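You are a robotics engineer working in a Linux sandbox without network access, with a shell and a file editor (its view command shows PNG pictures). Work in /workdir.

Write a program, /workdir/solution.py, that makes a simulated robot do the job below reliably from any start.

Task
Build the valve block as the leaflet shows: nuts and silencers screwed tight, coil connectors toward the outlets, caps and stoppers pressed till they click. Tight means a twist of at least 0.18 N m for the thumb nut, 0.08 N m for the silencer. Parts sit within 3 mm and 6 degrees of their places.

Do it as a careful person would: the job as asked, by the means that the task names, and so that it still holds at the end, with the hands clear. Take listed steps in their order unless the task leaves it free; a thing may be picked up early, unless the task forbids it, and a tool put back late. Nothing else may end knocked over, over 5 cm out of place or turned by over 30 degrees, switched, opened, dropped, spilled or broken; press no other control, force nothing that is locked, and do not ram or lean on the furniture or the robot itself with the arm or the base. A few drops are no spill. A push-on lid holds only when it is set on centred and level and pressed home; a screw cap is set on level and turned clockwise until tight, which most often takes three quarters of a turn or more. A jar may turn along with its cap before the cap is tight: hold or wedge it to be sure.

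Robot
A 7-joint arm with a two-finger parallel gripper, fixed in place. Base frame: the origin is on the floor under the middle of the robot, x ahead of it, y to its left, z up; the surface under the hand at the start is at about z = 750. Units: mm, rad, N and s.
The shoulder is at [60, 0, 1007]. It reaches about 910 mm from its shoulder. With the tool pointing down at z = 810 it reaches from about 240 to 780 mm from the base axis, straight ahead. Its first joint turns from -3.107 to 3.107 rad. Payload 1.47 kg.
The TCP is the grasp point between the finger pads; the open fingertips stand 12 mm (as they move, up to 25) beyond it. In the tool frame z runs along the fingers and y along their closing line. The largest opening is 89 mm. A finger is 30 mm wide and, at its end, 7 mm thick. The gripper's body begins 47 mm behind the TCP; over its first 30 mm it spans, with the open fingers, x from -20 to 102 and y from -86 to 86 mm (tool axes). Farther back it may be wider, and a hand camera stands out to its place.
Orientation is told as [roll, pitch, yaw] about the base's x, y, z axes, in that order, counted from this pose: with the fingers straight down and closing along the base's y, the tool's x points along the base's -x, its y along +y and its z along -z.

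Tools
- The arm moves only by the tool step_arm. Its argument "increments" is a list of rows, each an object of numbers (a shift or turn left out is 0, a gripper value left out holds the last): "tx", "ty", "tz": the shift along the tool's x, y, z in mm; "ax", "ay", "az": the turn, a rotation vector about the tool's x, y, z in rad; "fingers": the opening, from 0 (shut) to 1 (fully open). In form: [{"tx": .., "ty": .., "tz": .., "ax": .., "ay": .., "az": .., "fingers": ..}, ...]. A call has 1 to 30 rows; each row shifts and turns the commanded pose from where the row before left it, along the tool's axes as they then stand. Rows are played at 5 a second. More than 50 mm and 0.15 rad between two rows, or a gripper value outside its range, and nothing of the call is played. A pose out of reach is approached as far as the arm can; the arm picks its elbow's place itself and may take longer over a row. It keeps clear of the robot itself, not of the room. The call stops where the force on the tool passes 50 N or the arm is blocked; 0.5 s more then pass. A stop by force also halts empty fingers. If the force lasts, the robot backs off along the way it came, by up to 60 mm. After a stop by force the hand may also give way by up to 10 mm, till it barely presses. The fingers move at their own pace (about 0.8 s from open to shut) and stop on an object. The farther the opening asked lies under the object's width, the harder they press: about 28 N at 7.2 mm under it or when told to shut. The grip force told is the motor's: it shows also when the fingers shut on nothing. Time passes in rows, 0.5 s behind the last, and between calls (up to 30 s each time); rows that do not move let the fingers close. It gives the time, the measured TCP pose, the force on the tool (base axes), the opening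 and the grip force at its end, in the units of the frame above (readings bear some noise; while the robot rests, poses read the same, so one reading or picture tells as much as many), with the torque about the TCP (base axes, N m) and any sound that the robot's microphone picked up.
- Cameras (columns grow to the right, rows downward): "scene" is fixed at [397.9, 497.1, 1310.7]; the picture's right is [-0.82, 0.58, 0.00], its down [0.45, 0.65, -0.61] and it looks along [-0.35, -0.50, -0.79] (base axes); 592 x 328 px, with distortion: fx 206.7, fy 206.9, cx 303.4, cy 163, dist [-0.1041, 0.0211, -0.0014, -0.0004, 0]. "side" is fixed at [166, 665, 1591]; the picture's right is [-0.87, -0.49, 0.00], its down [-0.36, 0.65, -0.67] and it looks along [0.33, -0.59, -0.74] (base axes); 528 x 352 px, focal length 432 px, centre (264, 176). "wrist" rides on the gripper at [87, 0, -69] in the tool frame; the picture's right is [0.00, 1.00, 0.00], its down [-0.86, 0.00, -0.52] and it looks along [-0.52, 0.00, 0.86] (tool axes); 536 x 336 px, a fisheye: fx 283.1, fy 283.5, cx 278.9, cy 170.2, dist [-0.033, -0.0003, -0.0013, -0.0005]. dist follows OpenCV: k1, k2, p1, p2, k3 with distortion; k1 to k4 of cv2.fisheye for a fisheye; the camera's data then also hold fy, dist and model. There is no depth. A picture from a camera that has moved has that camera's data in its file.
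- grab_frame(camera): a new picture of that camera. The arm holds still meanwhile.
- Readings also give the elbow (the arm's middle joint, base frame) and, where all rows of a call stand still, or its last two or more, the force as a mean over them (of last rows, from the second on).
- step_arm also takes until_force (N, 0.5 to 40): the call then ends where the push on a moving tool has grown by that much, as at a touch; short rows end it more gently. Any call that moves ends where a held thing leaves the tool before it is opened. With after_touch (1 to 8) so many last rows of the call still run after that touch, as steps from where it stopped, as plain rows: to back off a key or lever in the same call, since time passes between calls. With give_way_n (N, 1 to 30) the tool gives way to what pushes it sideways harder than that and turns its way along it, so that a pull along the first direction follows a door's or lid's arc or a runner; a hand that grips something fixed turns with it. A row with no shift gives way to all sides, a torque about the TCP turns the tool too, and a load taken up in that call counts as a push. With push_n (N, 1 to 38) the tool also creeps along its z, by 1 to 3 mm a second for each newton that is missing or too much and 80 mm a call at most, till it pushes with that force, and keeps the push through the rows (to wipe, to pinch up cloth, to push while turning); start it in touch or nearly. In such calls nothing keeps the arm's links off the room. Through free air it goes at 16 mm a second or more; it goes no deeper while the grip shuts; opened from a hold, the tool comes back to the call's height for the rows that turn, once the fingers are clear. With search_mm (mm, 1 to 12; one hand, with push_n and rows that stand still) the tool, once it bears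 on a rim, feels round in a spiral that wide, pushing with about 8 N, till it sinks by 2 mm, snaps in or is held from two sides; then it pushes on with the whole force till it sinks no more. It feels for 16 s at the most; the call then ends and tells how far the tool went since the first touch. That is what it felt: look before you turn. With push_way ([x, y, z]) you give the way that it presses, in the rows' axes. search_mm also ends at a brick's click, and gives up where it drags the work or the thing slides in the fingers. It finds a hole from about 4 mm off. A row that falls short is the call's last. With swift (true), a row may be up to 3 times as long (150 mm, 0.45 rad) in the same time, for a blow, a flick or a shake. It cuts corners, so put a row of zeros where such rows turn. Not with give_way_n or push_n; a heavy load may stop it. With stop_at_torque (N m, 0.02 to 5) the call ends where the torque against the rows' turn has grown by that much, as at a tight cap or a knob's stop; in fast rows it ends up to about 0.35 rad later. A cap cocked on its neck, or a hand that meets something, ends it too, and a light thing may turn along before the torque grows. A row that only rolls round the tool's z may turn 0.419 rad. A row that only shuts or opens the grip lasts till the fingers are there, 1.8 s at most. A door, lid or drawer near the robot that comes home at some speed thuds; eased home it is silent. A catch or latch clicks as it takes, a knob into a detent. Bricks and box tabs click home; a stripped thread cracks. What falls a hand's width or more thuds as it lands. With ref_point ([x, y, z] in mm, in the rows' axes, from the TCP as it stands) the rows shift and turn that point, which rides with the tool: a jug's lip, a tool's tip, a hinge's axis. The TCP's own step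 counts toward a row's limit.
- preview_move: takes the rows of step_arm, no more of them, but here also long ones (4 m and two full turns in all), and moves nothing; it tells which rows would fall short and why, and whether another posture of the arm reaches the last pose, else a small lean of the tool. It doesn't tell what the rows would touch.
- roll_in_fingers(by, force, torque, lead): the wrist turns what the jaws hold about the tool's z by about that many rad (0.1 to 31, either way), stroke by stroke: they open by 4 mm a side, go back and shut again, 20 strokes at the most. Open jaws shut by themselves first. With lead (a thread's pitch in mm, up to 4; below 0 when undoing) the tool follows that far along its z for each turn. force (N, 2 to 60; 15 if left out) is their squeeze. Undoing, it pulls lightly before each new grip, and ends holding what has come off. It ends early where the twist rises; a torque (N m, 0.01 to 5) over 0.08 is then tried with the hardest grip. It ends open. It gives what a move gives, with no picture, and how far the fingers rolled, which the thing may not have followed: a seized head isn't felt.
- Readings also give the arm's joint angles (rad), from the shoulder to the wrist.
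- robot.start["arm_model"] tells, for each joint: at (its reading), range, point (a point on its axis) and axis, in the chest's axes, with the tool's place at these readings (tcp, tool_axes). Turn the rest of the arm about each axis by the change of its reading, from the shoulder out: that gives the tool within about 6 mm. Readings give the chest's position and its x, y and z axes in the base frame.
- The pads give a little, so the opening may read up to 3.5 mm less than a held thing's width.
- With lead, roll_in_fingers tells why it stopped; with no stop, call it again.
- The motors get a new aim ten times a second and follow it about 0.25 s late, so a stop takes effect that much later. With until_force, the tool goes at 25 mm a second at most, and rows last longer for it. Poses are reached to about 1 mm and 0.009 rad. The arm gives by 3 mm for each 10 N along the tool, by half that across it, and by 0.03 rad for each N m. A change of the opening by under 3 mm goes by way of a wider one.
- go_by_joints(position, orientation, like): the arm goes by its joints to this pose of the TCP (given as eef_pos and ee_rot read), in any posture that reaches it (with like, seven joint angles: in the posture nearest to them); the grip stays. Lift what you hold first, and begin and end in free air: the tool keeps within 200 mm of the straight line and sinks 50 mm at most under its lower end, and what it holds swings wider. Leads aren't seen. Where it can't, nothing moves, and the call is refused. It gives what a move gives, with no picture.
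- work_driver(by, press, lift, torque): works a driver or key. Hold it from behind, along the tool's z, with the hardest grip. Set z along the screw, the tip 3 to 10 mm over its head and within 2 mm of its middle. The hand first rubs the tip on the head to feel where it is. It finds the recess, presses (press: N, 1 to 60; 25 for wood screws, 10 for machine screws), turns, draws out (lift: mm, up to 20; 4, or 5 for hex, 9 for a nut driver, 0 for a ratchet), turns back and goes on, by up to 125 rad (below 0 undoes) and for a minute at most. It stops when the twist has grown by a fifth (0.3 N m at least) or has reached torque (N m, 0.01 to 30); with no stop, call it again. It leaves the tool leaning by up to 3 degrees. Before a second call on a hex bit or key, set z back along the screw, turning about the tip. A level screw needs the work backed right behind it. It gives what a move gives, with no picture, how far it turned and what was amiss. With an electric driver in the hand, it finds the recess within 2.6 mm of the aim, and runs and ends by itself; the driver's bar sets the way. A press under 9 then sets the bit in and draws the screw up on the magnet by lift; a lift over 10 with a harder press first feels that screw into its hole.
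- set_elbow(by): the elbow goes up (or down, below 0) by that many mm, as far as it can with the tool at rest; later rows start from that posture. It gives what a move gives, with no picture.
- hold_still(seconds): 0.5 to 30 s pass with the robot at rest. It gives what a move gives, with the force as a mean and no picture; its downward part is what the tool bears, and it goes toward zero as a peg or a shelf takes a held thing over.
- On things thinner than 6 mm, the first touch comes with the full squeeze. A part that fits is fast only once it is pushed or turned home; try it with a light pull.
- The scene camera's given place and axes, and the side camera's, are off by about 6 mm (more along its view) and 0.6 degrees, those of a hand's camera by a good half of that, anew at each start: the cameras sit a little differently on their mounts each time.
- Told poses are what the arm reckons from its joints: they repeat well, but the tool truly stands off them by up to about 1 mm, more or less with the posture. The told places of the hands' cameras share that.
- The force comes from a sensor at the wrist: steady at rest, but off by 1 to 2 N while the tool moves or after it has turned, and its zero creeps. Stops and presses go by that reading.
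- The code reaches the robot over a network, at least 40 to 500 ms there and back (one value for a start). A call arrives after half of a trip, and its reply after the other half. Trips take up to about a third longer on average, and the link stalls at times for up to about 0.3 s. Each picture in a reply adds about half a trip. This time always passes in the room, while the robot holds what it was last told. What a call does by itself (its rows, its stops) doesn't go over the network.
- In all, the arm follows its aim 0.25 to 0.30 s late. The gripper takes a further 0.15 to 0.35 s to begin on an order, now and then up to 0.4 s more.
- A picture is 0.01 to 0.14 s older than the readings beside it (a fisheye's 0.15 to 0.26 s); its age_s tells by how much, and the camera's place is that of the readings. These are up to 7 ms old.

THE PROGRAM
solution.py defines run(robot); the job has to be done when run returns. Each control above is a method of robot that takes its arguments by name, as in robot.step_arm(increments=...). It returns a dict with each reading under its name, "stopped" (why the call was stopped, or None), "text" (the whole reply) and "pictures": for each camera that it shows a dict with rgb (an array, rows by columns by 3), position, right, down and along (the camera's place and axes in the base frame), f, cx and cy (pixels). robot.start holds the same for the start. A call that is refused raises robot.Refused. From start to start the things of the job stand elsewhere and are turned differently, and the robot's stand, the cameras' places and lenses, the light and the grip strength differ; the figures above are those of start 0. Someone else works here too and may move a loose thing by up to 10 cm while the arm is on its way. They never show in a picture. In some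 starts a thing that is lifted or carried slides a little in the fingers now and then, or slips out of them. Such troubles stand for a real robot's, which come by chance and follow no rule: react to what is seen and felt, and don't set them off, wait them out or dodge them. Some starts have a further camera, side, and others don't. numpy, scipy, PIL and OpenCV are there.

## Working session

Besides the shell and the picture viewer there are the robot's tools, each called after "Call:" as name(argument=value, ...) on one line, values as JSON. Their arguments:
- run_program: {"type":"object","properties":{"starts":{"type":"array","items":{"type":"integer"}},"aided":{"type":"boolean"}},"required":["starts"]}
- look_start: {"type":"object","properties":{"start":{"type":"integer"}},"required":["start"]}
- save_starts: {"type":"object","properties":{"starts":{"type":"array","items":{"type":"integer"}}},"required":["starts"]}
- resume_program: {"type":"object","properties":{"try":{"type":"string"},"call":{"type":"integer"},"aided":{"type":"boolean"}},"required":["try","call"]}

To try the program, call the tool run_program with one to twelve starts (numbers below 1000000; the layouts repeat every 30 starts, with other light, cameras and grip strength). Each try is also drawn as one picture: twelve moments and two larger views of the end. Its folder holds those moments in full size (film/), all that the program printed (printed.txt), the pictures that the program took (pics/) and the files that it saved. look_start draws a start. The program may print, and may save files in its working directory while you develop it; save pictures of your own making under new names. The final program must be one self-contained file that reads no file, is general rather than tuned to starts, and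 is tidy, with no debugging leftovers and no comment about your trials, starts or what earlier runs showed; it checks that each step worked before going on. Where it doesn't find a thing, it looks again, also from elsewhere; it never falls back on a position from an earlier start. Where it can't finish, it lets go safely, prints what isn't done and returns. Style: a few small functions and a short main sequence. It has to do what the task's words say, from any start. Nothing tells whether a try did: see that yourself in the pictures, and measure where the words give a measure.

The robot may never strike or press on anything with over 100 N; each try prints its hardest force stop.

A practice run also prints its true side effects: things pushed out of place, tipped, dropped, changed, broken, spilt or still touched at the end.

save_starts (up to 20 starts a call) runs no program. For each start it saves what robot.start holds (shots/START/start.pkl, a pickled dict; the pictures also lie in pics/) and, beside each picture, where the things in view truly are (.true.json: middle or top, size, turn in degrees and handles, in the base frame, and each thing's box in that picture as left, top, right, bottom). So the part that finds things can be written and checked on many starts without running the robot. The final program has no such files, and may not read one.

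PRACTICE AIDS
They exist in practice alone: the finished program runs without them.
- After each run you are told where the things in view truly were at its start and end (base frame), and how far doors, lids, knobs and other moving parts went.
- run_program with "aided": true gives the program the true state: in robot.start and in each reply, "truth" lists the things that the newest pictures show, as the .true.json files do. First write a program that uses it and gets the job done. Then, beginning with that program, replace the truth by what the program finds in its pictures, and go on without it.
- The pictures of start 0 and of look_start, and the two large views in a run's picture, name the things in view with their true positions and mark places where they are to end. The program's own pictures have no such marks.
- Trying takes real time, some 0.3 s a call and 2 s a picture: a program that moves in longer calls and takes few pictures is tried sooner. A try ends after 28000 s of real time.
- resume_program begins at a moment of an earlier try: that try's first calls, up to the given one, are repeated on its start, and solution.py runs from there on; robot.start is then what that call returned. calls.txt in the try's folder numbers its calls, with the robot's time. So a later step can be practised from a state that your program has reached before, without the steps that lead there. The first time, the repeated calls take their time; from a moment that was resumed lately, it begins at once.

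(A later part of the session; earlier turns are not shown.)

Call:
run_program(starts=[91,92,93,94,97,101,74,78,80,85,99,86], aided=true)

```text
start 91: the program ran to its end; ended at 73 s after 49 calls; force stops 0; side effects: none; picture: runs/014_start91/film.png
truly, at the start (base frame, mm): valve cartridge middle [713.0, 239.0, 784.0], turned 47.0 degrees; solenoid coil middle [585.0, -163.0, 778.0], turned -72.0 degrees; valve cartridge middle [551.0, 469.0, 784.0], turned -35.0 degrees; solenoid coil middle [722.0, -283.0, 765.0], turned -44.0 degrees; valve cartridge middle [628.0, 497.0, 784.0], turned -125.0 degrees; solenoid coil middle [489.0, -449.0, 765.0], turned 127.0 degrees; valve cartridge middle [431.0, 230.0, 784.0], turned -131.0 degrees; solenoid coil middle [584.0, -436.0, 765.0], turned -107.0 degrees; retaining plate middle [660.0, 0.0, 769.0], turned -90.0 degrees; coil cap middle [459.0, -281.0, 757.0], turned 59.0 degrees; coil cap middle [550.0, -279.0, 773.0], turned -112.0 degrees; coil cap middle [427.0, -207.0, 757.0], turned -80.0 degrees; thumb nut middle [536.0, 312.0, 782.0], turned 7.0 degrees; silencer middle [730.0, 114.0, 768.0], turned -140.0 degrees; test port stopper middle [429.0, 147.0, 767.0], turned 95.0 degrees; thumb nut middle [622.0, 279.0, 782.0], turned -96.0 degrees
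truly, at the end (base frame, mm): valve cartridge middle [713.0, 239.0, 784.0], turned 47.0 degrees; solenoid coil middle [585.0, -163.0, 778.0], turned -72.0 degrees; valve cartridge middle [551.0, 469.0, 784.0], turned -35.0 degrees; solenoid coil middle [722.0, -283.0, 765.0], turned -44.0 degrees; valve cartridge middle [628.0, 497.0, 784.0], turned -125.0 degrees; solenoid coil middle [489.0, -449.0, 765.0], turned 127.0 degrees; valve cartridge middle [431.0, 230.0, 784.0], turned -131.0 degrees; solenoid coil middle [584.0, -436.0, 765.0], turned -107.0 degrees; retaining plate middle [660.0, 0.0, 769.0], turned -90.0 degrees; coil cap middle [459.0, -281.0, 757.0], turned 59.0 degrees; coil cap middle [550.0, -279.0, 773.0], turned -112.0 degrees; coil cap middle [605.0, -32.0, 757.0], turned -162.0 degrees; coil cap middle [427.0, -207.0, 757.0], turned -80.0 degrees; thumb nut middle [536.0, 312.0, 782.0], turned 7.0 degrees; silencer middle [730.0, 114.0, 768.0], turned -140.0 degrees; test port stopper middle [429.0, 147.0, 767.0], turned 95.0 degrees

start 92: the program ran to its end; ended at 116 s after 61 calls; force stops 0; side effects: none; picture: runs/014_start92/film.png
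truly, at the start (base frame, mm): valve cartridge middle [769.0, 331.0, 784.0], turned 72.0 degrees; solenoid coil middle [487.0, -186.0, 765.0], turned -172.0 degrees; valve cartridge middle [446.0, 136.0, 784.0], turned 146.0 degrees; solenoid coil middle [485.0, -314.0, 765.0], turned -102.0 degrees; valve cartridge middle [557.0, 214.0, 774.0], turned -6.0 degrees; solenoid coil middle [524.0, -79.0, 765.0], turned 153.0 degrees; valve cartridge middle [519.0, 292.0, 784.0], turned -159.0 degrees; solenoid coil middle [779.0, -247.0, 765.0], turned -174.0 degrees; retaining plate middle [710.0, 50.0, 769.0], turned -90.0 degrees; coil cap middle [759.0, -20.0, 757.0], turned -36.0 degrees; coil cap middle [757.0, -352.0, 757.0], turned -180.0 degrees; coil cap middle [720.0, -385.0, 757.0], turned -103.0 degrees; coil cap middle [662.0, -294.0, 773.0], turned 135.0 degrees; thumb nut middle [589.0, 434.0, 782.0], turned 175.0 degrees; silencer middle [554.0, 485.0, 768.0], turned 35.0 degrees; test port stopper middle [499.0, 396.0, 767.0], turned -91.0 degrees
truly, at the end (base frame, mm): valve cartridge middle [769.0, 331.0, 784.0], turned 72.0 degrees; solenoid coil middle [487.0, -186.0, 765.0], turned -172.0 degrees; valve cartridge middle [446.0, 136.0, 784.0], turned 146.0 degrees; solenoid coil middle [485.0, -314.0, 765.0], turned -102.0 degrees; valve cartridge middle [557.0, 214.0, 774.0], turned -6.0 degrees; solenoid coil middle [524.0, -79.0, 765.0], turned 153.0 degrees; valve cartridge middle [519.0, 292.0, 784.0], turned -159.0 degrees; solenoid coil middle [779.0, -247.0, 765.0], turned -174.0 degrees; retaining plate middle [710.0, 50.0, 769.0], turned -90.0 degrees; coil cap middle [759.0, -20.0, 757.0], turned -36.0 degrees; coil cap middle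 [757.0, -352.0, 757.0], turned -180.0 degrees; coil cap middle [720.0, -385.0, 757.0], turned -103.0 degrees; coil cap middle [662.0, -294.0, 773.0], turned 135.0 degrees; thumb nut middle [589.0, 434.0, 782.0], turned 175.0 degrees; test port stopper middle [499.0, 396.0, 767.0], turned -91.0 degrees; thumb nut middle [579.0, 328.0, 782.0], turned 95.0 degrees

start 93: the program ran to its end; ended at 116 s after 61 calls; force stops 0; side effects: none; picture: runs/014_start93/film.png
truly, at the start (base frame, mm): valve cartridge middle [553.0, 163.0, 774.0], turned -174.0 degrees; solenoid coil middle [498.0, -114.0, 765.0], turned 150.0 degrees; valve cartridge middle [483.0, 150.0, 784.0], turned 126.0 degrees; solenoid coil middle [765.0, -101.0, 765.0], turned 162.0 degrees; valve cartridge middle [829.0, 310.0, 784.0], turned 106.0 degrees; solenoid coil middle [624.0, -431.0, 765.0], turned 93.0 degrees; valve cartridge middle [768.0, 381.0, 784.0], turned 133.0 degrees; solenoid coil middle [643.0, -271.0, 781.0], turned 124.0 degrees; retaining plate middle [697.0, 27.0, 769.0], turned -84.0 degrees; coil cap middle [495.0, -266.0, 757.0], turned 54.0 degrees; coil cap middle [516.0, -360.0, 757.0], turned 59.0 degrees; coil cap middle [630.0, -172.0, 760.0], turned 29.0 degrees; coil cap middle [653.0, -349.0, 773.0], turned -169.0 degrees; thumb nut middle [622.0, 333.0, 782.0], turned 144.0 degrees; silencer middle [583.0, 424.0, 768.0], turned 38.0 degrees; test port stopper middle [774.0, 182.0, 767.0], turned 110.0 degrees
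truly, at the end (base frame, mm): valve cartridge middle [553.0, 163.0, 774.0], turned -174.0 degrees; solenoid coil middle [498.0, -114.0, 765.0], turned 150.0 degrees; valve cartridge middle [483.0, 150.0, 784.0], turned 126.0 degrees; solenoid coil middle [765.0, -101.0, 765.0], turned 162.0 degrees; valve cartridge middle [829.0, 310.0, 784.0], turned 106.0 degrees; solenoid coil middle [624.0, -431.0, 765.0], turned 93.0 degrees; valve cartridge middle [768.0, 381.0, 784.0], turned 133.0 degrees; solenoid coil middle [643.0, -271.0, 781.0], turned 124.0 degrees; retaining plate middle [697.0, 27.0, 769.0], turned -84.0 degrees; coil cap middle [495.0, -266.0, 757.0], turned 54.0 degrees; coil cap middle [516.0, -360.0, 757.0], turned 59.0 degrees; coil cap middle [630.0, -172.0, 760.0], turned 29.0 degrees; coil cap middle [653.0, -349.0, 773.0], turned -169.0 degrees; thumb nut middle [622.0, 333.0, 782.0], turned 144.0 degrees; silencer middle [583.0, 424.0, 768.0], turned 38.0 degrees; test port stopper middle [774.0, 182.0, 767.0], turned 110.0 degrees

start 94: the program ran to its end; ended at 72 s after 49 calls; force stops 0; side effects: none; picture: runs/014_start94/film.png
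truly, at the start (base frame, mm): valve cartridge middle [757.0, 125.0, 784.0], turned 86.0 degrees; solenoid coil middle [450.0, -244.0, 765.0], turned 40.0 degrees; valve cartridge middle [736.0, 179.0, 784.0], turned -65.0 degrees; solenoid coil middle [610.0, -366.0, 767.0], turned 144.0 degrees; valve cartridge middle [671.0, 284.0, 784.0], turned 37.0 degrees; solenoid coil middle [618.0, -634.0, 765.0], turned -130.0 degrees; valve cartridge middle [439.0, -32.0, 784.0], turned 86.0 degrees; solenoid coil middle [444.0, -320.0, 765.0], turned 19.0 degrees; retaining plate middle [664.0, -208.0, 769.0], turned -94.0 degrees; coil cap middle [681.0, -380.0, 757.0], turned -93.0 degrees; coil cap middle [555.0, -521.0, 773.0], turned 144.0 degrees; coil cap middle [491.0, -572.0, 773.0], turned -156.0 degrees; coil cap middle [654.0, -435.0, 773.0], turned 30.0 degrees; thumb nut middle [559.0, 200.0, 782.0], turned -7.0 degrees; silencer middle [627.0, -29.0, 768.0], turned 110.0 degrees; test port stopper middle [713.0, -9.0, 767.0], turned 117.0 degrees
truly, at the end (base frame, mm): valve cartridge middle [757.0, 125.0, 784.0], turned 86.0 degrees; solenoid coil middle [450.0, -244.0, 765.0], turned 40.0 degrees; valve cartridge middle [736.0, 179.0, 784.0], turned -65.0 degrees; solenoid coil middle [610.0, -366.0, 767.0], turned 144.0 degrees; valve cartridge middle [671.0, 284.0, 784.0], turned 37.0 degrees; solenoid coil middle [618.0, -634.0, 765.0], turned -130.0 degrees; valve cartridge middle [439.0, -32.0, 784.0], turned 86.0 degrees; solenoid coil middle [444.0, -320.0, 765.0], turned 19.0 degrees; retaining plate middle [664.0, -208.0, 769.0], turned -94.0 degrees; coil cap middle [681.0, -380.0, 757.0], turned -93.0 degrees; coil cap middle [555.0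, -521.0, 773.0], turned 144.0 degrees; coil cap middle [491.0, -572.0, 773.0], turned -156.0 degrees; coil cap middle [654.0, -435.0, 773.0], turned 30.0 degrees; thumb nut middle [559.0, 200.0, 782.0], turned -7.0 degrees; silencer middle [627.0, -29.0, 768.0], turned 110.0 degrees; test port stopper middle [713.0, -9.0, 767.0], turned 117.0 degrees

start 97: the program ran to its end; ended at 82 s after 61 calls; force stops 0; side effects: none; picture: runs/014_start97/film.png
truly, at the start (base frame, mm): valve cartridge middle [636.0, 170.0, 784.0], turned 93.0 degrees; solenoid coil middle [698.0, -226.0, 781.0], turned -147.0 degrees; valve cartridge middle [756.0, 248.0, 784.0], turned 105.0 degrees; solenoid coil middle [744.0, -151.0, 771.0], turned 6.0 degrees; valve cartridge middle [506.0, 132.0, 784.0], turned -105.0 degrees; solenoid coil middle [488.0, -350.0, 765.0], turned 177.0 degrees; valve cartridge middle [484.0, 326.0, 784.0], turned -91.0 degrees; solenoid coil middle [515.0, -144.0, 765.0], turned -25.0 degrees; retaining plate middle [694.0, 12.0, 769.0], turned -91.0 degrees; coil cap middle [495.0, -80.0, 757.0], turned 103.0 degrees; coil cap middle [740.0, -351.0, 773.0], turned 3.0 degrees; coil cap middle [752.0, -254.0, 773.0], turned 13.0 degrees; coil cap middle [496.0, -403.0, 757.0], turned 107.0 degrees; thumb nut middle [572.0, 335.0, 782.0], turned -90.0 degrees; silencer middle [584.0, 180.0, 767.0], turned 164.0 degrees; test port stopper middle [755.0, 102.0, 767.0], turned 132.0 degrees
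truly, at the end (base frame, mm): valve cartridge middle [636.0, 170.0, 784.0], turned 93.0 degrees; solenoid coil middle [698.0, -226.0, 781.0], turned -147.0 degrees; valve cartridge middle [756.0, 248.0, 784.0], turned 105.0 degrees; solenoid coil middle [744.0, -151.0, 771.0], turned 6.0 degrees; valve cartridge middle [506.0, 132.0, 784.0], turned -105.0 degrees; solenoid coil middle [488.0, -350.0, 765.0], turned 177.0 degrees; valve cartridge middle [484.0, 326.0, 784.0], turned -91.0 degrees; solenoid coil middle [515.0, -144.0, 765.0], turned -25.0 degrees; retaining plate middle [694.0, 12.0, 769.0], turned -91.0 degrees; coil cap middle [495.0, -80.0, 757.0], turned 103.0 degrees; coil cap middle [740.0, -351.0, 773.0], turned 3.0 degrees; coil cap middle [752.0, -254.0, 773.0], turned 13.0 degrees; coil cap middle [496.0, -403.0, 757.0], turned 107.0 degrees; thumb nut middle [572.0, 335.0, 782.0], turned -90.0 degrees; silencer middle [584.0, 180.0, 767.0], turned 164.0 degrees; test port stopper middle [755.0, 102.0, 767.0], turned 132.0 degrees

start 101: the program ran to its end; ended at 99 s after 73 calls; force stops 0; side effects: none; picture: runs/014_start101/film.png
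truly, at the start (base frame, mm): valve cartridge middle [681.0, 114.0, 784.0], turned 38.0 degrees; solenoid coil middle [757.0, -359.0, 765.0], turned -147.0 degrees; valve cartridge middle [626.0, 389.0, 784.0], turned 8.0 degrees; solenoid coil middle [427.0, -181.0, 765.0], turned -141.0 degrees; valve cartridge middle [371.0, 244.0, 784.0], turned 165.0 degrees; solenoid coil middle [454.0, -391.0, 767.0], turned -95.0 degrees; valve cartridge middle [741.0, 149.0, 784.0], turned -108.0 degrees; solenoid coil middle [459.0, -226.0, 765.0], turned -153.0 degrees; retaining plate middle [677.0, -82.0, 769.0], turned -97.0 degrees; coil cap middle [423.0, -296.0, 757.0], turned -59.0 degrees; coil cap middle [655.0, -471.0, 773.0], turned 27.0 degrees; coil cap middle [439.0, -451.0, 757.0], turned -141.0 degrees; coil cap middle [725.0, -260.0, 757.0], turned 112.0 degrees; thumb nut middle [523.0, 248.0, 782.0], turned -172.0 degrees; silencer middle [696.0, 287.0, 768.0], turned 48.0 degrees; test port stopper middle [779.0, 323.0, 767.0], turned 138.0 degrees
truly, at the end (base frame, mm): valve cartridge middle [681.0, 114.0, 784.0], turned 38.0 degrees; solenoid coil middle [757.0, -359.0, 765.0], turned -147.0 degrees; valve cartridge middle [626.0, 389.0, 784.0], turned 8.0 degrees; solenoid coil middle [427.0, -181.0, 765.0], turned -141.0 degrees; valve cartridge middle [371.0, 244.0, 784.0], turned 165.0 degrees; solenoid coil middle [454.0, -391.0, 767.0], turned -95.0 degrees; valve cartridge middle [741.0, 149.0, 784.0], turned -108.0 degrees; solenoid coil middle [459.0, -226.0, 765.0], turned -153.0 degrees; retaining plate middle [677.0, -82.0, 769.0], turned -97.0 degrees; coil cap middle [423.0, -296.0, 757.0], turned -59.0 degrees; coil cap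 middle [655.0, -471.0, 773.0], turned 27.0 degrees; coil cap middle [439.0, -451.0, 757.0], turned -141.0 degrees; coil cap middle [725.0, -260.0, 757.0], turned 112.0 degrees; thumb nut middle [523.0, 248.0, 782.0], turned -172.0 degrees; silencer middle [696.0, 287.0, 768.0], turned 48.0 degrees; test port stopper middle [779.0, 323.0, 767.0], turned 138.0 degrees

start 74: the program ran to its end; ended at 111 s after 86 calls; force stops 0; side effects: none; picture: runs/014_start74/film.png
truly, at the start (base frame, mm): valve cartridge middle [426.0, 168.0, 760.0], turned 45.0 degrees; solenoid coil middle [491.0, -396.0, 781.0], turned -52.0 degrees; valve cartridge middle [724.0, 249.0, 784.0], turned -32.0 degrees; solenoid coil middle [654.0, -348.0, 765.0], turned 46.0 degrees; valve cartridge middle [399.0, 141.0, 784.0], turned 38.0 degrees; solenoid coil middle [724.0, -266.0, 765.0], turned -86.0 degrees; valve cartridge middle [752.0, 481.0, 784.0], turned -28.0 degrees; solenoid coil middle [496.0, -127.0, 771.0], turned 20.0 degrees; retaining plate middle [668.0, 10.0, 769.0], turned -79.0 degrees; coil cap middle [640.0, -80.0, 757.0], turned -36.0 degrees; coil cap middle [454.0, 40.0, 757.0], turned -105.0 degrees; coil cap middle [458.0, -12.0, 757.0], turned -38.0 degrees; coil cap middle [495.0, -335.0, 773.0], turned 70.0 degrees; thumb nut middle [630.0, 413.0, 782.0], turned -138.0 degrees; silencer middle [740.0, 382.0, 768.0], turned 4.0 degrees; test port stopper middle [352.0, 388.0, 767.0], turned -177.0 degrees
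truly, at the end (base frame, mm): valve cartridge middle [426.0, 168.0, 760.0], turned 45.0 degrees; solenoid coil middle [491.0, -396.0, 781.0], turned -52.0 degrees; valve cartridge middle [724.0, 249.0, 784.0], turned -32.0 degrees; solenoid coil middle [654.0, -348.0, 765.0], turned 46.0 degrees; valve cartridge middle [399.0, 141.0, 784.0], turned 38.0 degrees; solenoid coil middle [724.0, -266.0, 765.0], turned -86.0 degrees; valve cartridge middle [752.0, 481.0, 784.0], turned -28.0 degrees; solenoid coil middle [496.0, -127.0, 771.0], turned 20.0 degrees; retaining plate middle [668.0, 10.0, 769.0], turned -79.0 degrees; coil cap middle [640.0, -80.0, 757.0], turned -36.0 degrees; coil cap middle [454.0, 40.0, 757.0], turned -105.0 degrees; coil cap middle [458.0, -12.0, 757.0], turned -38.0 degrees; coil cap middle [495.0, -335.0, 773.0], turned 70.0 degrees; thumb nut middle [630.0, 413.0, 782.0], turned -138.0 degrees; silencer middle [740.0, 382.0, 768.0], turned 4.0 degrees; test port stopper middle [352.0, 388.0, 767.0], turned -177.0 degrees

start 78: the program ran to its end; ended at 135 s after 85 calls; force stops 0; side effects: none; picture: runs/014_start78/film.png
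truly, at the start (base frame, mm): valve cartridge middle [360.0, 373.0, 784.0], turned -171.0 degrees; solenoid coil middle [605.0, -445.0, 765.0], turned 153.0 degrees; valve cartridge middle [703.0, 224.0, 784.0], turned 133.0 degrees; solenoid coil middle [607.0, -236.0, 781.0], turned 156.0 degrees; valve cartridge middle [455.0, 154.0, 760.0], turned -81.0 degrees; solenoid coil middle [606.0, -153.0, 765.0], turned -132.0 degrees; valve cartridge middle [627.0, 159.0, 760.0], turned -82.0 degrees; solenoid coil middle [447.0, -200.0, 765.0], turned -170.0 degrees; retaining plate middle [660.0, -5.0, 769.0], turned -89.0 degrees; coil cap middle [422.0, -106.0, 757.0], turned -38.0 degrees; coil cap middle [433.0, -312.0, 757.0], turned -38.0 degrees; coil cap middle [666.0, -193.0, 773.0], turned 106.0 degrees; coil cap middle [639.0, -334.0, 773.0], turned -114.0 degrees; thumb nut middle [522.0, 246.0, 782.0], turned -76.0 degrees; silencer middle [698.0, 373.0, 768.0], turned -131.0 degrees; test port stopper middle [682.0, 176.0, 758.0], turned 64.0 degrees
truly, at the end (base frame, mm): valve cartridge middle [360.0, 373.0, 784.0], turned -171.0 degrees; solenoid coil middle [605.0, -445.0, 765.0], turned 153.0 degrees; valve cartridge middle [703.0, 224.0, 784.0], turned 133.0 degrees; solenoid coil middle [607.0, -236.0, 781.0], turned 156.0 degrees; valve cartridge middle [455.0, 154.0, 760.0], turned -81.0 degrees; solenoid coil middle [606.0, -153.0, 765.0], turned -132.0 degrees; valve cartridge middle [627.0, 159.0, 760.0], turned -82.0 degrees; solenoid coil middle [447.0, -200.0, 765.0], turned -170.0 degrees; retaining plate middle [660.0, -5.0, 769.0], turned -89.0 degrees; coil cap middle [422.0, -106.0, 757.0], turned -38.0 degrees; coil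 cap middle [433.0, -312.0, 757.0], turned -38.0 degrees; coil cap middle [666.0, -193.0, 773.0], turned 106.0 degrees; coil cap middle [639.0, -334.0, 773.0], turned -114.0 degrees; thumb nut middle [522.0, 246.0, 782.0], turned -76.0 degrees; silencer middle [698.0, 373.0, 768.0], turned -131.0 degrees; test port stopper middle [682.0, 176.0, 758.0], turned 64.0 degrees

start 80: the program ran to its end; ended at 116 s after 74 calls; force stops 0; side effects: none; picture: runs/014_start80/film.png
truly, at the start (base frame, mm): valve cartridge middle [345.0, 113.0, 784.0], turned 155.0 degrees; solenoid coil middle [721.0, -284.0, 765.0], turned 48.0 degrees; valve cartridge middle [594.0, 420.0, 784.0], turned -78.0 degrees; solenoid coil middle [572.0, -224.0, 767.0], turned 46.0 degrees; valve cartridge middle [727.0, 68.0, 784.0], turned -178.0 degrees; solenoid coil middle [558.0, -501.0, 765.0], turned 119.0 degrees; valve cartridge middle [763.0, 176.0, 760.0], turned 119.0 degrees; solenoid coil middle [544.0, -433.0, 781.0], turned 68.0 degrees; retaining plate middle [651.0, -50.0, 769.0], turned -89.0 degrees; coil cap middle [674.0, -473.0, 760.0], turned 12.0 degrees; coil cap middle [438.0, -40.0, 757.0], turned 136.0 degrees; coil cap middle [428.0, -435.0, 757.0], turned -72.0 degrees; coil cap middle [747.0, -420.0, 757.0], turned -26.0 degrees; thumb nut middle [560.0, 328.0, 782.0], turned -110.0 degrees; silencer middle [427.0, 107.0, 768.0], turned 21.0 degrees; test port stopper middle [679.0, 136.0, 777.0], turned 52.0 degrees
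truly, at the end (base frame, mm): valve cartridge middle [345.0, 113.0, 784.0], turned 155.0 degrees; solenoid coil middle [721.0, -284.0, 765.0], turned 48.0 degrees; valve cartridge middle [594.0, 420.0, 784.0], turned -78.0 degrees; solenoid coil middle [572.0, -224.0, 767.0], turned 46.0 degrees; valve cartridge middle [727.0, 68.0, 784.0], turned -178.0 degrees; solenoid coil middle [558.0, -501.0, 765.0], turned 119.0 degrees; valve cartridge middle [763.0, 176.0, 760.0], turned 119.0 degrees; solenoid coil middle [544.0, -433.0, 781.0], turned 68.0 degrees; retaining plate middle [651.0, -50.0, 769.0], turned -89.0 degrees; coil cap middle [674.0, -473.0, 760.0], turned 12.0 degrees; coil cap middle [438.0, -40.0, 757.0], turned 136.0 degrees; coil cap middle [428.0, -435.0, 757.0], turned -72.0 degrees; coil cap middle [747.0, -420.0, 757.0], turned -26.0 degrees; thumb nut middle [560.0, 328.0, 782.0], turned -110.0 degrees; silencer middle [427.0, 107.0, 768.0], turned 21.0 degrees; test port stopper middle [679.0, 136.0, 777.0], turned 52.0 degrees

start 85: the program ran to its end; ended at 102 s after 61 calls; force stops 0; side effects: none; picture: runs/014_start85/film.png
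truly, at the start (base frame, mm): valve cartridge middle [575.0, 473.0, 784.0], turned 76.0 degrees; solenoid coil middle [449.0, -95.0, 765.0], turned 65.0 degrees; valve cartridge middle [745.0, 312.0, 784.0], turned 39.0 degrees; solenoid coil middle [404.0, -188.0, 771.0], turned -135.0 degrees; valve cartridge middle [631.0, 193.0, 784.0], turned -32.0 degrees; solenoid coil middle [579.0, -158.0, 781.0], turned -89.0 degrees; valve cartridge middle [355.0, 271.0, 784.0], turned 51.0 degrees; solenoid coil middle [739.0, -218.0, 765.0], turned 54.0 degrees; retaining plate middle [696.0, 14.0, 769.0], turned -110.0 degrees; coil cap middle [699.0, -378.0, 757.0], turned -81.0 degrees; coil cap middle [469.0, -18.0, 757.0], turned 42.0 degrees; coil cap middle [526.0, -138.0, 757.0], turned -115.0 degrees; coil cap middle [515.0, -419.0, 757.0], turned 124.0 degrees; thumb nut middle [526.0, 423.0, 782.0], turned -113.0 degrees; silencer middle [498.0, 207.0, 759.0], turned -82.0 degrees; test port stopper middle [484.0, 117.0, 767.0], turned -126.0 degrees
truly, at the end (base frame, mm): valve cartridge middle [575.0, 473.0, 784.0], turned 76.0 degrees; solenoid coil middle [449.0, -95.0, 765.0], turned 65.0 degrees; valve cartridge middle [745.0, 312.0, 784.0], turned 39.0 degrees; solenoid coil middle [404.0, -188.0, 771.0], turned -135.0 degrees; valve cartridge middle [631.0, 193.0, 784.0], turned -32.0 degrees; solenoid coil middle [579.0, -158.0, 781.0], turned -89.0 degrees; valve cartridge middle [355.0, 271.0, 784.0], turned 51.0 degrees; solenoid coil middle [739.0, -218.0, 765.0], turned 54.0 degrees; retaining plate middle [696.0, 14.0, 769.0], turned -110.0 degrees; coil cap middle [699.0, -378.0, 757.0], turned -81.0 degrees; coil cap middle [469.0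, -18.0, 757.0], turned 42.0 degrees; coil cap middle [526.0, -138.0, 757.0], turned -115.0 degrees; coil cap middle [515.0, -419.0, 757.0], turned 124.0 degrees; thumb nut middle [526.0, 423.0, 782.0], turned -113.0 degrees; silencer middle [498.0, 207.0, 759.0], turned -82.0 degrees; test port stopper middle [484.0, 117.0, 767.0], turned -126.0 degrees

start 99: the program ran to its end; ended at 58 s after 37 calls; force stops 0; side effects: none; picture: runs/014_start99/film.png
truly, at the start (base frame, mm): valve cartridge middle [733.0, 135.0, 784.0], turned -5.0 degrees; solenoid coil middle [583.0, -480.0, 781.0], turned -96.0 degrees; valve cartridge middle [408.0, 23.0, 784.0], turned -31.0 degrees; solenoid coil middle [719.0, -310.0, 765.0], turned -125.0 degrees; valve cartridge middle [452.0, 186.0, 784.0], turned -154.0 degrees; solenoid coil middle [421.0, -428.0, 765.0], turned -21.0 degrees; valve cartridge middle [391.0, -143.0, 784.0], turned -89.0 degrees; solenoid coil middle [680.0, -567.0, 781.0], turned -144.0 degrees; retaining plate middle [649.0, -217.0, 769.0], turned -88.0 degrees; coil cap middle [512.0, -650.0, 757.0], turned 27.0 degrees; coil cap middle [466.0, -619.0, 757.0], turned -129.0 degrees; coil cap middle [750.0, -527.0, 757.0], turned 19.0 degrees; coil cap middle [469.0, -571.0, 757.0], turned 171.0 degrees; thumb nut middle [605.0, 84.0, 782.0], turned -24.0 degrees; silencer middle [687.0, 229.0, 768.0], turned -107.0 degrees; test port stopper middle [609.0, -32.0, 767.0], turned 115.0 degrees
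truly, at the end (base frame, mm): valve cartridge middle [733.0, 135.0, 784.0], turned -5.0 degrees; solenoid coil middle [583.0, -480.0, 781.0], turned -96.0 degrees; valve cartridge middle [408.0, 23.0, 784.0], turned -31.0 degrees; solenoid coil middle [719.0, -310.0, 765.0], turned -125.0 degrees; valve cartridge middle [452.0, 186.0, 784.0], turned -154.0 degrees; solenoid coil middle [421.0, -428.0, 765.0], turned -21.0 degrees; valve cartridge middle [391.0, -143.0, 784.0], turned -89.0 degrees; solenoid coil middle [680.0, -567.0, 781.0], turned -144.0 degrees; retaining plate middle [649.0, -217.0, 769.0], turned -88.0 degrees; coil cap middle [512.0, -650.0, 757.0], turned 27.0 degrees; coil cap middle [466.0, -619.0, 757.0], turned -129.0 degrees; coil cap middle [750.0, -527.0, 757.0], turned 19.0 degrees; coil cap middle [469.0, -571.0, 757.0], turned 171.0 degrees; thumb nut middle [605.0, 84.0, 782.0], turned -24.0 degrees; silencer middle [687.0, 229.0, 768.0], turned -107.0 degrees; test port stopper middle [609.0, -32.0, 767.0], turned 115.0 degrees

start 86: the program ran to its end; ended at 72 s after 37 calls; force stops 0; side effects: none; picture: runs/014_start86/film.png
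truly, at the start (base frame, mm): valve cartridge middle [438.0, -170.0, 784.0], turned 176.0 degrees; solenoid coil middle [712.0, -541.0, 765.0], turned 0.0 degrees; valve cartridge middle [357.0, 63.0, 784.0], turned -21.0 degrees; solenoid coil middle [730.0, -224.0, 765.0], turned 3.0 degrees; valve cartridge middle [730.0, -100.0, 784.0], turned -28.0 degrees; solenoid coil middle [593.0, -587.0, 781.0], turned 140.0 degrees; valve cartridge middle [376.0, -205.0, 784.0], turned 19.0 degrees; solenoid coil middle [441.0, -384.0, 765.0], turned 84.0 degrees; retaining plate middle [660.0, -200.0, 769.0], turned -90.0 degrees; coil cap middle [672.0, -486.0, 773.0], turned -132.0 degrees; coil cap middle [562.0, -436.0, 773.0], turned 58.0 degrees; coil cap middle [544.0, -656.0, 757.0], turned -177.0 degrees; coil cap middle [543.0, -375.0, 757.0], turned -43.0 degrees; thumb nut middle [548.0, 75.0, 782.0], turned -90.0 degrees; silencer middle [432.0, 64.0, 768.0], turned -42.0 degrees; test port stopper middle [436.0, -93.0, 767.0], turned 92.0 degrees
truly, at the end (base frame, mm): valve cartridge middle [438.0, -170.0, 784.0], turned 176.0 degrees; solenoid coil middle [712.0, -541.0, 765.0], turned 0.0 degrees; valve cartridge middle [357.0, 63.0, 784.0], turned -21.0 degrees; solenoid coil middle [730.0, -224.0, 765.0], turned 3.0 degrees; valve cartridge middle [730.0, -100.0, 784.0], turned -28.0 degrees; solenoid coil middle [593.0, -587.0, 781.0], turned 140.0 degrees; valve cartridge middle [376.0, -205.0, 784.0], turned 19.0 degrees; solenoid coil middle [441.0, -384.0, 765.0], turned 84.0 degrees; retaining plate middle [660.0, -200.0, 769.0], turned -90.0 degrees; coil cap middle [672.0, -486.0, 773.0], turned -132.0 degrees; coil cap middle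 [562.0, -436.0, 773.0], turned 58.0 degrees; coil cap middle [544.0, -656.0, 757.0], turned -177.0 degrees; coil cap middle [543.0, -375.0, 757.0], turned -43.0 degrees; thumb nut middle [548.0, 75.0, 782.0], turned -90.0 degrees; silencer middle [432.0, 64.0, 768.0], turned -42.0 degrees; test port stopper middle [436.0, -93.0, 767.0], turned 92.0 degrees
```

```bash
cd /workdir; for d in runs/014_start*; do echo "$d $(cat $d/printed.txt | head -2) $(grep -E 'coil reading' $d/log.txt | cut -c1-60) $(grep -E '^\[[0-9]+\] \[' $d/log.txt) $(grep -c 'not in reach' $d/log.txt)"; done
```

```text
runs/014_start101  [60] coil reading [ 0.25 -0.09  0.23 -0.09] [60] [4, 2, 2, 2, 2, 2, 4] 17.309 0
runs/014_start74  [56] coil reading [ 0.25 -0.09  0.24 -0.09] [56] [4, 2, 2, 2, 2, 2, 4] 15.625 0
runs/014_start78  [70] coil reading [ 0.33 -0.07  0.35 -0.07] [70] [4, 2, 2, 2, 2, 2, 4] 16.638 0
runs/014_start80  [60] coil reading [ 0.3  -0.06  0.27 -0.06] [60] [4, 2, 2, 2, 2, 2, 4] 15.409 0
runs/014_start85  [65] coil reading [ 0.31 -0.07  0.32 -0.08] [65] [4, 2, 2, 2, 2, 2, 4] 14.673 0
runs/014_start86  [72] coil reading [ 0.3  -0.1   0.27 -0.11] [72] [4, 2, 2, 2, 2, 2, 4] 14.404 0
runs/014_start91  [59] coil reading [ 0.29 -0.06  0.35 -0.06] [59] [4, 2, 2, 2, 2, 2, 4] 16.515 0
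runs/014_start92  [76] coil reading [ 0.24 -0.05  0.32 -0.05] [76] [4, 2, 2, 2, 2, 2, 4] 15.543 0
runs/014_start93  [75] coil reading [ 0.24 -0.08  0.27 -0.07] [75] [4, 2, 2, 2, 2, 2, 4] 16.598 0
runs/014_start94  [58] coil reading [ 0.25 -0.12  0.27 -0.12] [58] [4, 2, 2, 2, 2, 2, 4] 16.832 0
runs/014_start97  [57] coil reading [ 0.31 -0.08  0.34 -0.08] [57] [4, 2, 2, 2, 2, 2, 4] 15.688 0
runs/014_start99  [58] coil reading [ 0.27 -0.07  0.33 -0.07] [58] [4, 2, 2, 2, 2, 2, 4] 15.885 0
```

```bash
cd /workdir; for r in 005 006 007 008; do echo == $r; sed -n '/^def run/,$p' runs/${r}_start0/solution.py | cut -c1-220; done | head -150
```

```text
== 005
def run(robot):
    a=Arm(robot)
    Z=[{}]
    def still(n=2,**k):
        a.last=robot.step_arm(increments=[dict(tx=0.,**k)]*n); print('still',a.last['eef_pos'],a.last['ee_rot'],a.last['grip_width'],a.last['clock'])
    def view(target,dist,yaw,pitch=0,roll=0):
        R=ori(yaw,pitch,roll)
        cam=np.array([87,0,-69.]); al=np.array([-0.52,0,0.86]); 
        p=np.array(target)-R@(cam+al*dist)
        a.go(p,R); still(); s=a.snap(); s['read']=a.last; print(a.last['joint angles'])
    a.go([480,0,950],ori(0)); print(a.last['eef_pos']); still(); still(); still()
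    for d in (0.3,0.3,0.3,1,1,-1,-1,5,-5):
        a.last=robot.step_arm(increments=[dict(ty=d)]); print(d,a.last['eef_pos'],a.last['ee_rot'],a.last['clock'])
    print(robot.hold_still(seconds=0.5)['text'])
    r=robot.preview_move(increments=[dict(tx=-200.),dict(tx=-100.),dict(tx=-100.),dict(az=-2.)]); print(r)
    r=robot.preview_move(increments=[dict(tx=-100.)]); print(r)
    B=[560,0,785]
    view(B,260,0); view(B,200,0,0.45); view([560,80,785],170,0,0.3); view([560,-80,785],170,0,0.3)
    view(B,240,0.6,0.2); view(B,240,-0.8,0.2); view(B,240,-1.57,0.2); view(B,240,-2.3,0.2); view(B,240,-3.1,0.4); view(B,240,-3.9,0.2); view(B,240,-4.6,0.1)
    view(B,240,-3.1,0.1); view(B,300,-1.57,0.0); view(B,400,0,0.3)
    view([600,300,775],300,0,0.3); view([600,300,775],220,-1,0.1); view([600,300,775],260,-2,0.2)
    view([600,-280,775],300,-2,0.3); view([600,-280,775],250,-1,0.1); view([600,-280,775],260,0,0.2)
    a.go([520,0,1100],ori(0,-0.4)); still(); a.snap()['read']=a.last
    a.go([520,200,1100],ori(-0.3,-0.4)); still(); a.snap()['read']=a.last
    a.go([520,-200,1100],ori(0.3,-0.4)); still(); a.snap()['read']=a.last
    a.go([450,0,900],ori(0,0))
    for f in (1,0.6,0.45,0.3,0.15,0):
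        still(5,fingers=f); a.snap()['read']=a.last
    pickle.dump(a.log,open('log.pkl','wb'))
== 006
def run(robot):
    a=Arm(robot)
    def still(n=2,**k):
        a.last=robot.step_arm(increments=[dict(tx=0.,**k)]*n)
    def view(target,dist,yaw,pitch=0,roll=0,up=True):
        R=ori(yaw,pitch,roll)
        cam=np.array([87,0,-69.]); al=np.array([-0.52,0,0.86]); 
        p=np.array(target)-R@(cam+al*dist)
        if up: a.go([a.p[0],a.p[1],900]); a.go([p[0],p[1],900],R)
        a.go(p,R); still(); s=a.snap(); s['read']=a.last; print(a.last['joint angles'],a.last['eef_pos'])
    still(5,fingers=0.0)
    T=[546,454,784]
    view(T,150,0.5,-0.3); view(T,170,0.5,-0.55,up=False); view(T,150,-0.5,-0.4)
    T=[444,335,767]
    view(T,150,0.5,-0.3); view(T,190,0.5,-0.55,up=False)
    T=[722,262,759]
    view(T,170,0,0.0); view(T,170,-1,0.0)
    T=[621,369,782]
    view(T,150,0,-0.3); view(T,170,0,-0.55,up=False)
    T=[537,-233,781]
    view(T,150,-0.4,-0.3);  view(T,150,-1.3,-0.3); view(T,150,-1.9,-0.45); view(T,140,-2.5,-0.2)
    T=[487,-452,757]
    view(T,150,-0.7,-0.3); view(T,190,-0.7,-0.5,up=False)
    T=[565,-127,790]
    view(T,150,-1.5,-0.4); view([640,-100,760],190,-2.2,-0.3); view([660,100,760],190,-3.1,-0.1)
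    pickle.dump(a.log,open('log.pkl','wb'))
== 007
def run(robot):
    a=Arm(robot)
    a.go([400,100,790],R=ori(0),w=0)
    a.dz(-30,until_force=3,rest=0,tag='touch table'); a.still(); a.dz(-1); a.dz(-2); a.dz(-3); a.dz(10)
    a.dz(-15,until_force=3,rest=0,step=2,tag='touch table slow'); a.still(); a.dz(10)
    a.still(10,push_n=10,tag='push10'); a.still(); a.dz(10)
    def cart(src,R,bore,R2,off=(0,0)):
        a.over(np.array(src)+[0,0,0]-R[:,2]*50,R,w=30); a.go(src); a.grip(0); a.dz(40); a.truth(a.p)
        zt=src[2]-750 if src[0]!=490 else src[2]-756
        a.over([565.7+off[0],bore+off[1],782+zt+5],R2); a.snap()
        a.dz(-25,until_force=4,rest=0,step=3,tag='insert'); a.still()
        a.still(10,push_n=10,search_mm=5,push_way=list(map(float,a.R.T@[0,0,-1])),tag='search'); a.truth(a.p)
        a.still(10,push_n=25,push_way=list(map(float,a.R.T@[0,0,-1])),tag='push25'); a.still()
        a.grip(30); a.go(a.cp-a.R[:,2]*50); a.truth([565,bore,800])
    cart([546,454,815],ori(0),81,ori(0))
    cart([489.5,300,821],ori(0),27,ori(0),(2.5,1))
    cart([739,156,815],ori(0),-27,ori(0),(-1,1.))
    cart([787,384,808],ori(0.45,-0.6),-81,ori(0.45,-0.6))
    # plate
    R=ori(np.radians(-98))
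    a.over([651,5,830],R,w=50); a.go([651,5,764+tip(34)]); a.grip(0); a.dz(30); a.snap()
    a.over([565.7,0,832+tip(34)+8],ori(-np.pi/2)); a.truth([565,0,840])
    a.dz(-25,until_force=4,rest=0,step=3,tag='plate1'); a.still(); a.truth([565,0,820])
    a.dz(-40,until_force=4,rest=0,step=3,tag='plate2'); a.still(); a.truth([565,0,790])
== 008
def run(robot):
    a=Arm(robot)
    a.grip(46); a.dz(60)
    def pick(p,R,w):
        a.over(np.array(p)+[0,0,40],R,w=w,z=880); a.go(p); a.grip(0); a.dz(30); a.snap()
    def nut(src,y,**k):
        pick([src[0],src[1],803],ori(-1.57),40)
        a.over([565.7,y,840],ori(-1.57),z=880); a.snap()
        a.dz(-25,until_force=3,rest=0,step=4,tag='touch'); a.truth([565,y,800])
        a.still(5,push_n=8,search_mm=4,tag='search'); a.truth([565,y,800])
        for i in range(2):
            a.roll(**k); log(a.last['text'].split('chest axes')[1][50:]); a.truth([565,y,800])
        a.dz(50)
    nut([621.5,369],123,by=25,lead=1.25,torque=0.25)
    # silencer standing
    R=ori(0.2,-0.4); g=np.array([750.5,298.3,775])-R[:,2]*18
    pick(g,R,36); off=g-[750.5,298.3,750]
    a.over(np.array([517.7,107.6,788])+off,R,z=880); a.snap()
    a.dz(-16,until_force=3,rest=0,step=4,tag='touch'); a.truth([517,107,800])
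    a.grip(34); a.dz(40); a.truth([517,107,800])
    a.over([517.7,107.6,800+25],ori(-1.57),z=870); a.grip(0); a.still(2)
    for i in range(2):
        a.roll(by=25,lead=1.0,torque=0.12); a.truth([517,107,800])
    a.dz(50)
    # stopper
    pick([444,335,768+25],ori(-0.5),30)
    a.over([517.7,27,831],ori(-1.57),z=880); a.snap()
    a.dz(-25,until_force=3,rest=0,step=4,tag='touch'); a.truth([517,27,800])
    for i in range(6): a.go(a.cp+[0,0,-1.5],tag='press')
    a.truth([517,27,800]); a.dz(5); a.grip(30); a.dz(25); a.grip(0)
    a.dz(-25,until_force=30,rest=0,step=4,tag='press top'); a.truth([517,27,800]); a.dz(40)
    # coil
    yaw=np.radians(50); c=np.array([607,-321,0])+6*np.array([np.sin(yaw),-np.cos(yaw),0])
    pick(c+[0,0,776+24],ori(yaw+np.pi/2-np.pi),44)
    a.over([565.7,-81,872],ori(0),z=880); a.snap()
    a.dz(-50,until_force=3,rest=0,step=5,tag='touch'); a.truth([565,-81,800]); a.grip(40); a.dz(50); a.truth([565,-81,800])
    # cap
    pick([606,-211,769+25],ori(-0.5),36)
    a.over([565.7,-81,865],ori(0),z=880); a.snap()
    a.dz(-20,until_force=3,rest=0,step=4,tag='touch'); a.truth([565,-81,830])
    for i in range(6): a.go(a.cp+[0,0,-1.5],tag='press')
    a.truth([565,-81,830]); a.dz(5); a.grip(34); a.dz(25); a.grip(0)
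    a.dz(-25,until_force=30,rest=0,step=4,tag='press top'); a.truth([565,-81,830]); a.dz(40); a.snap()
```

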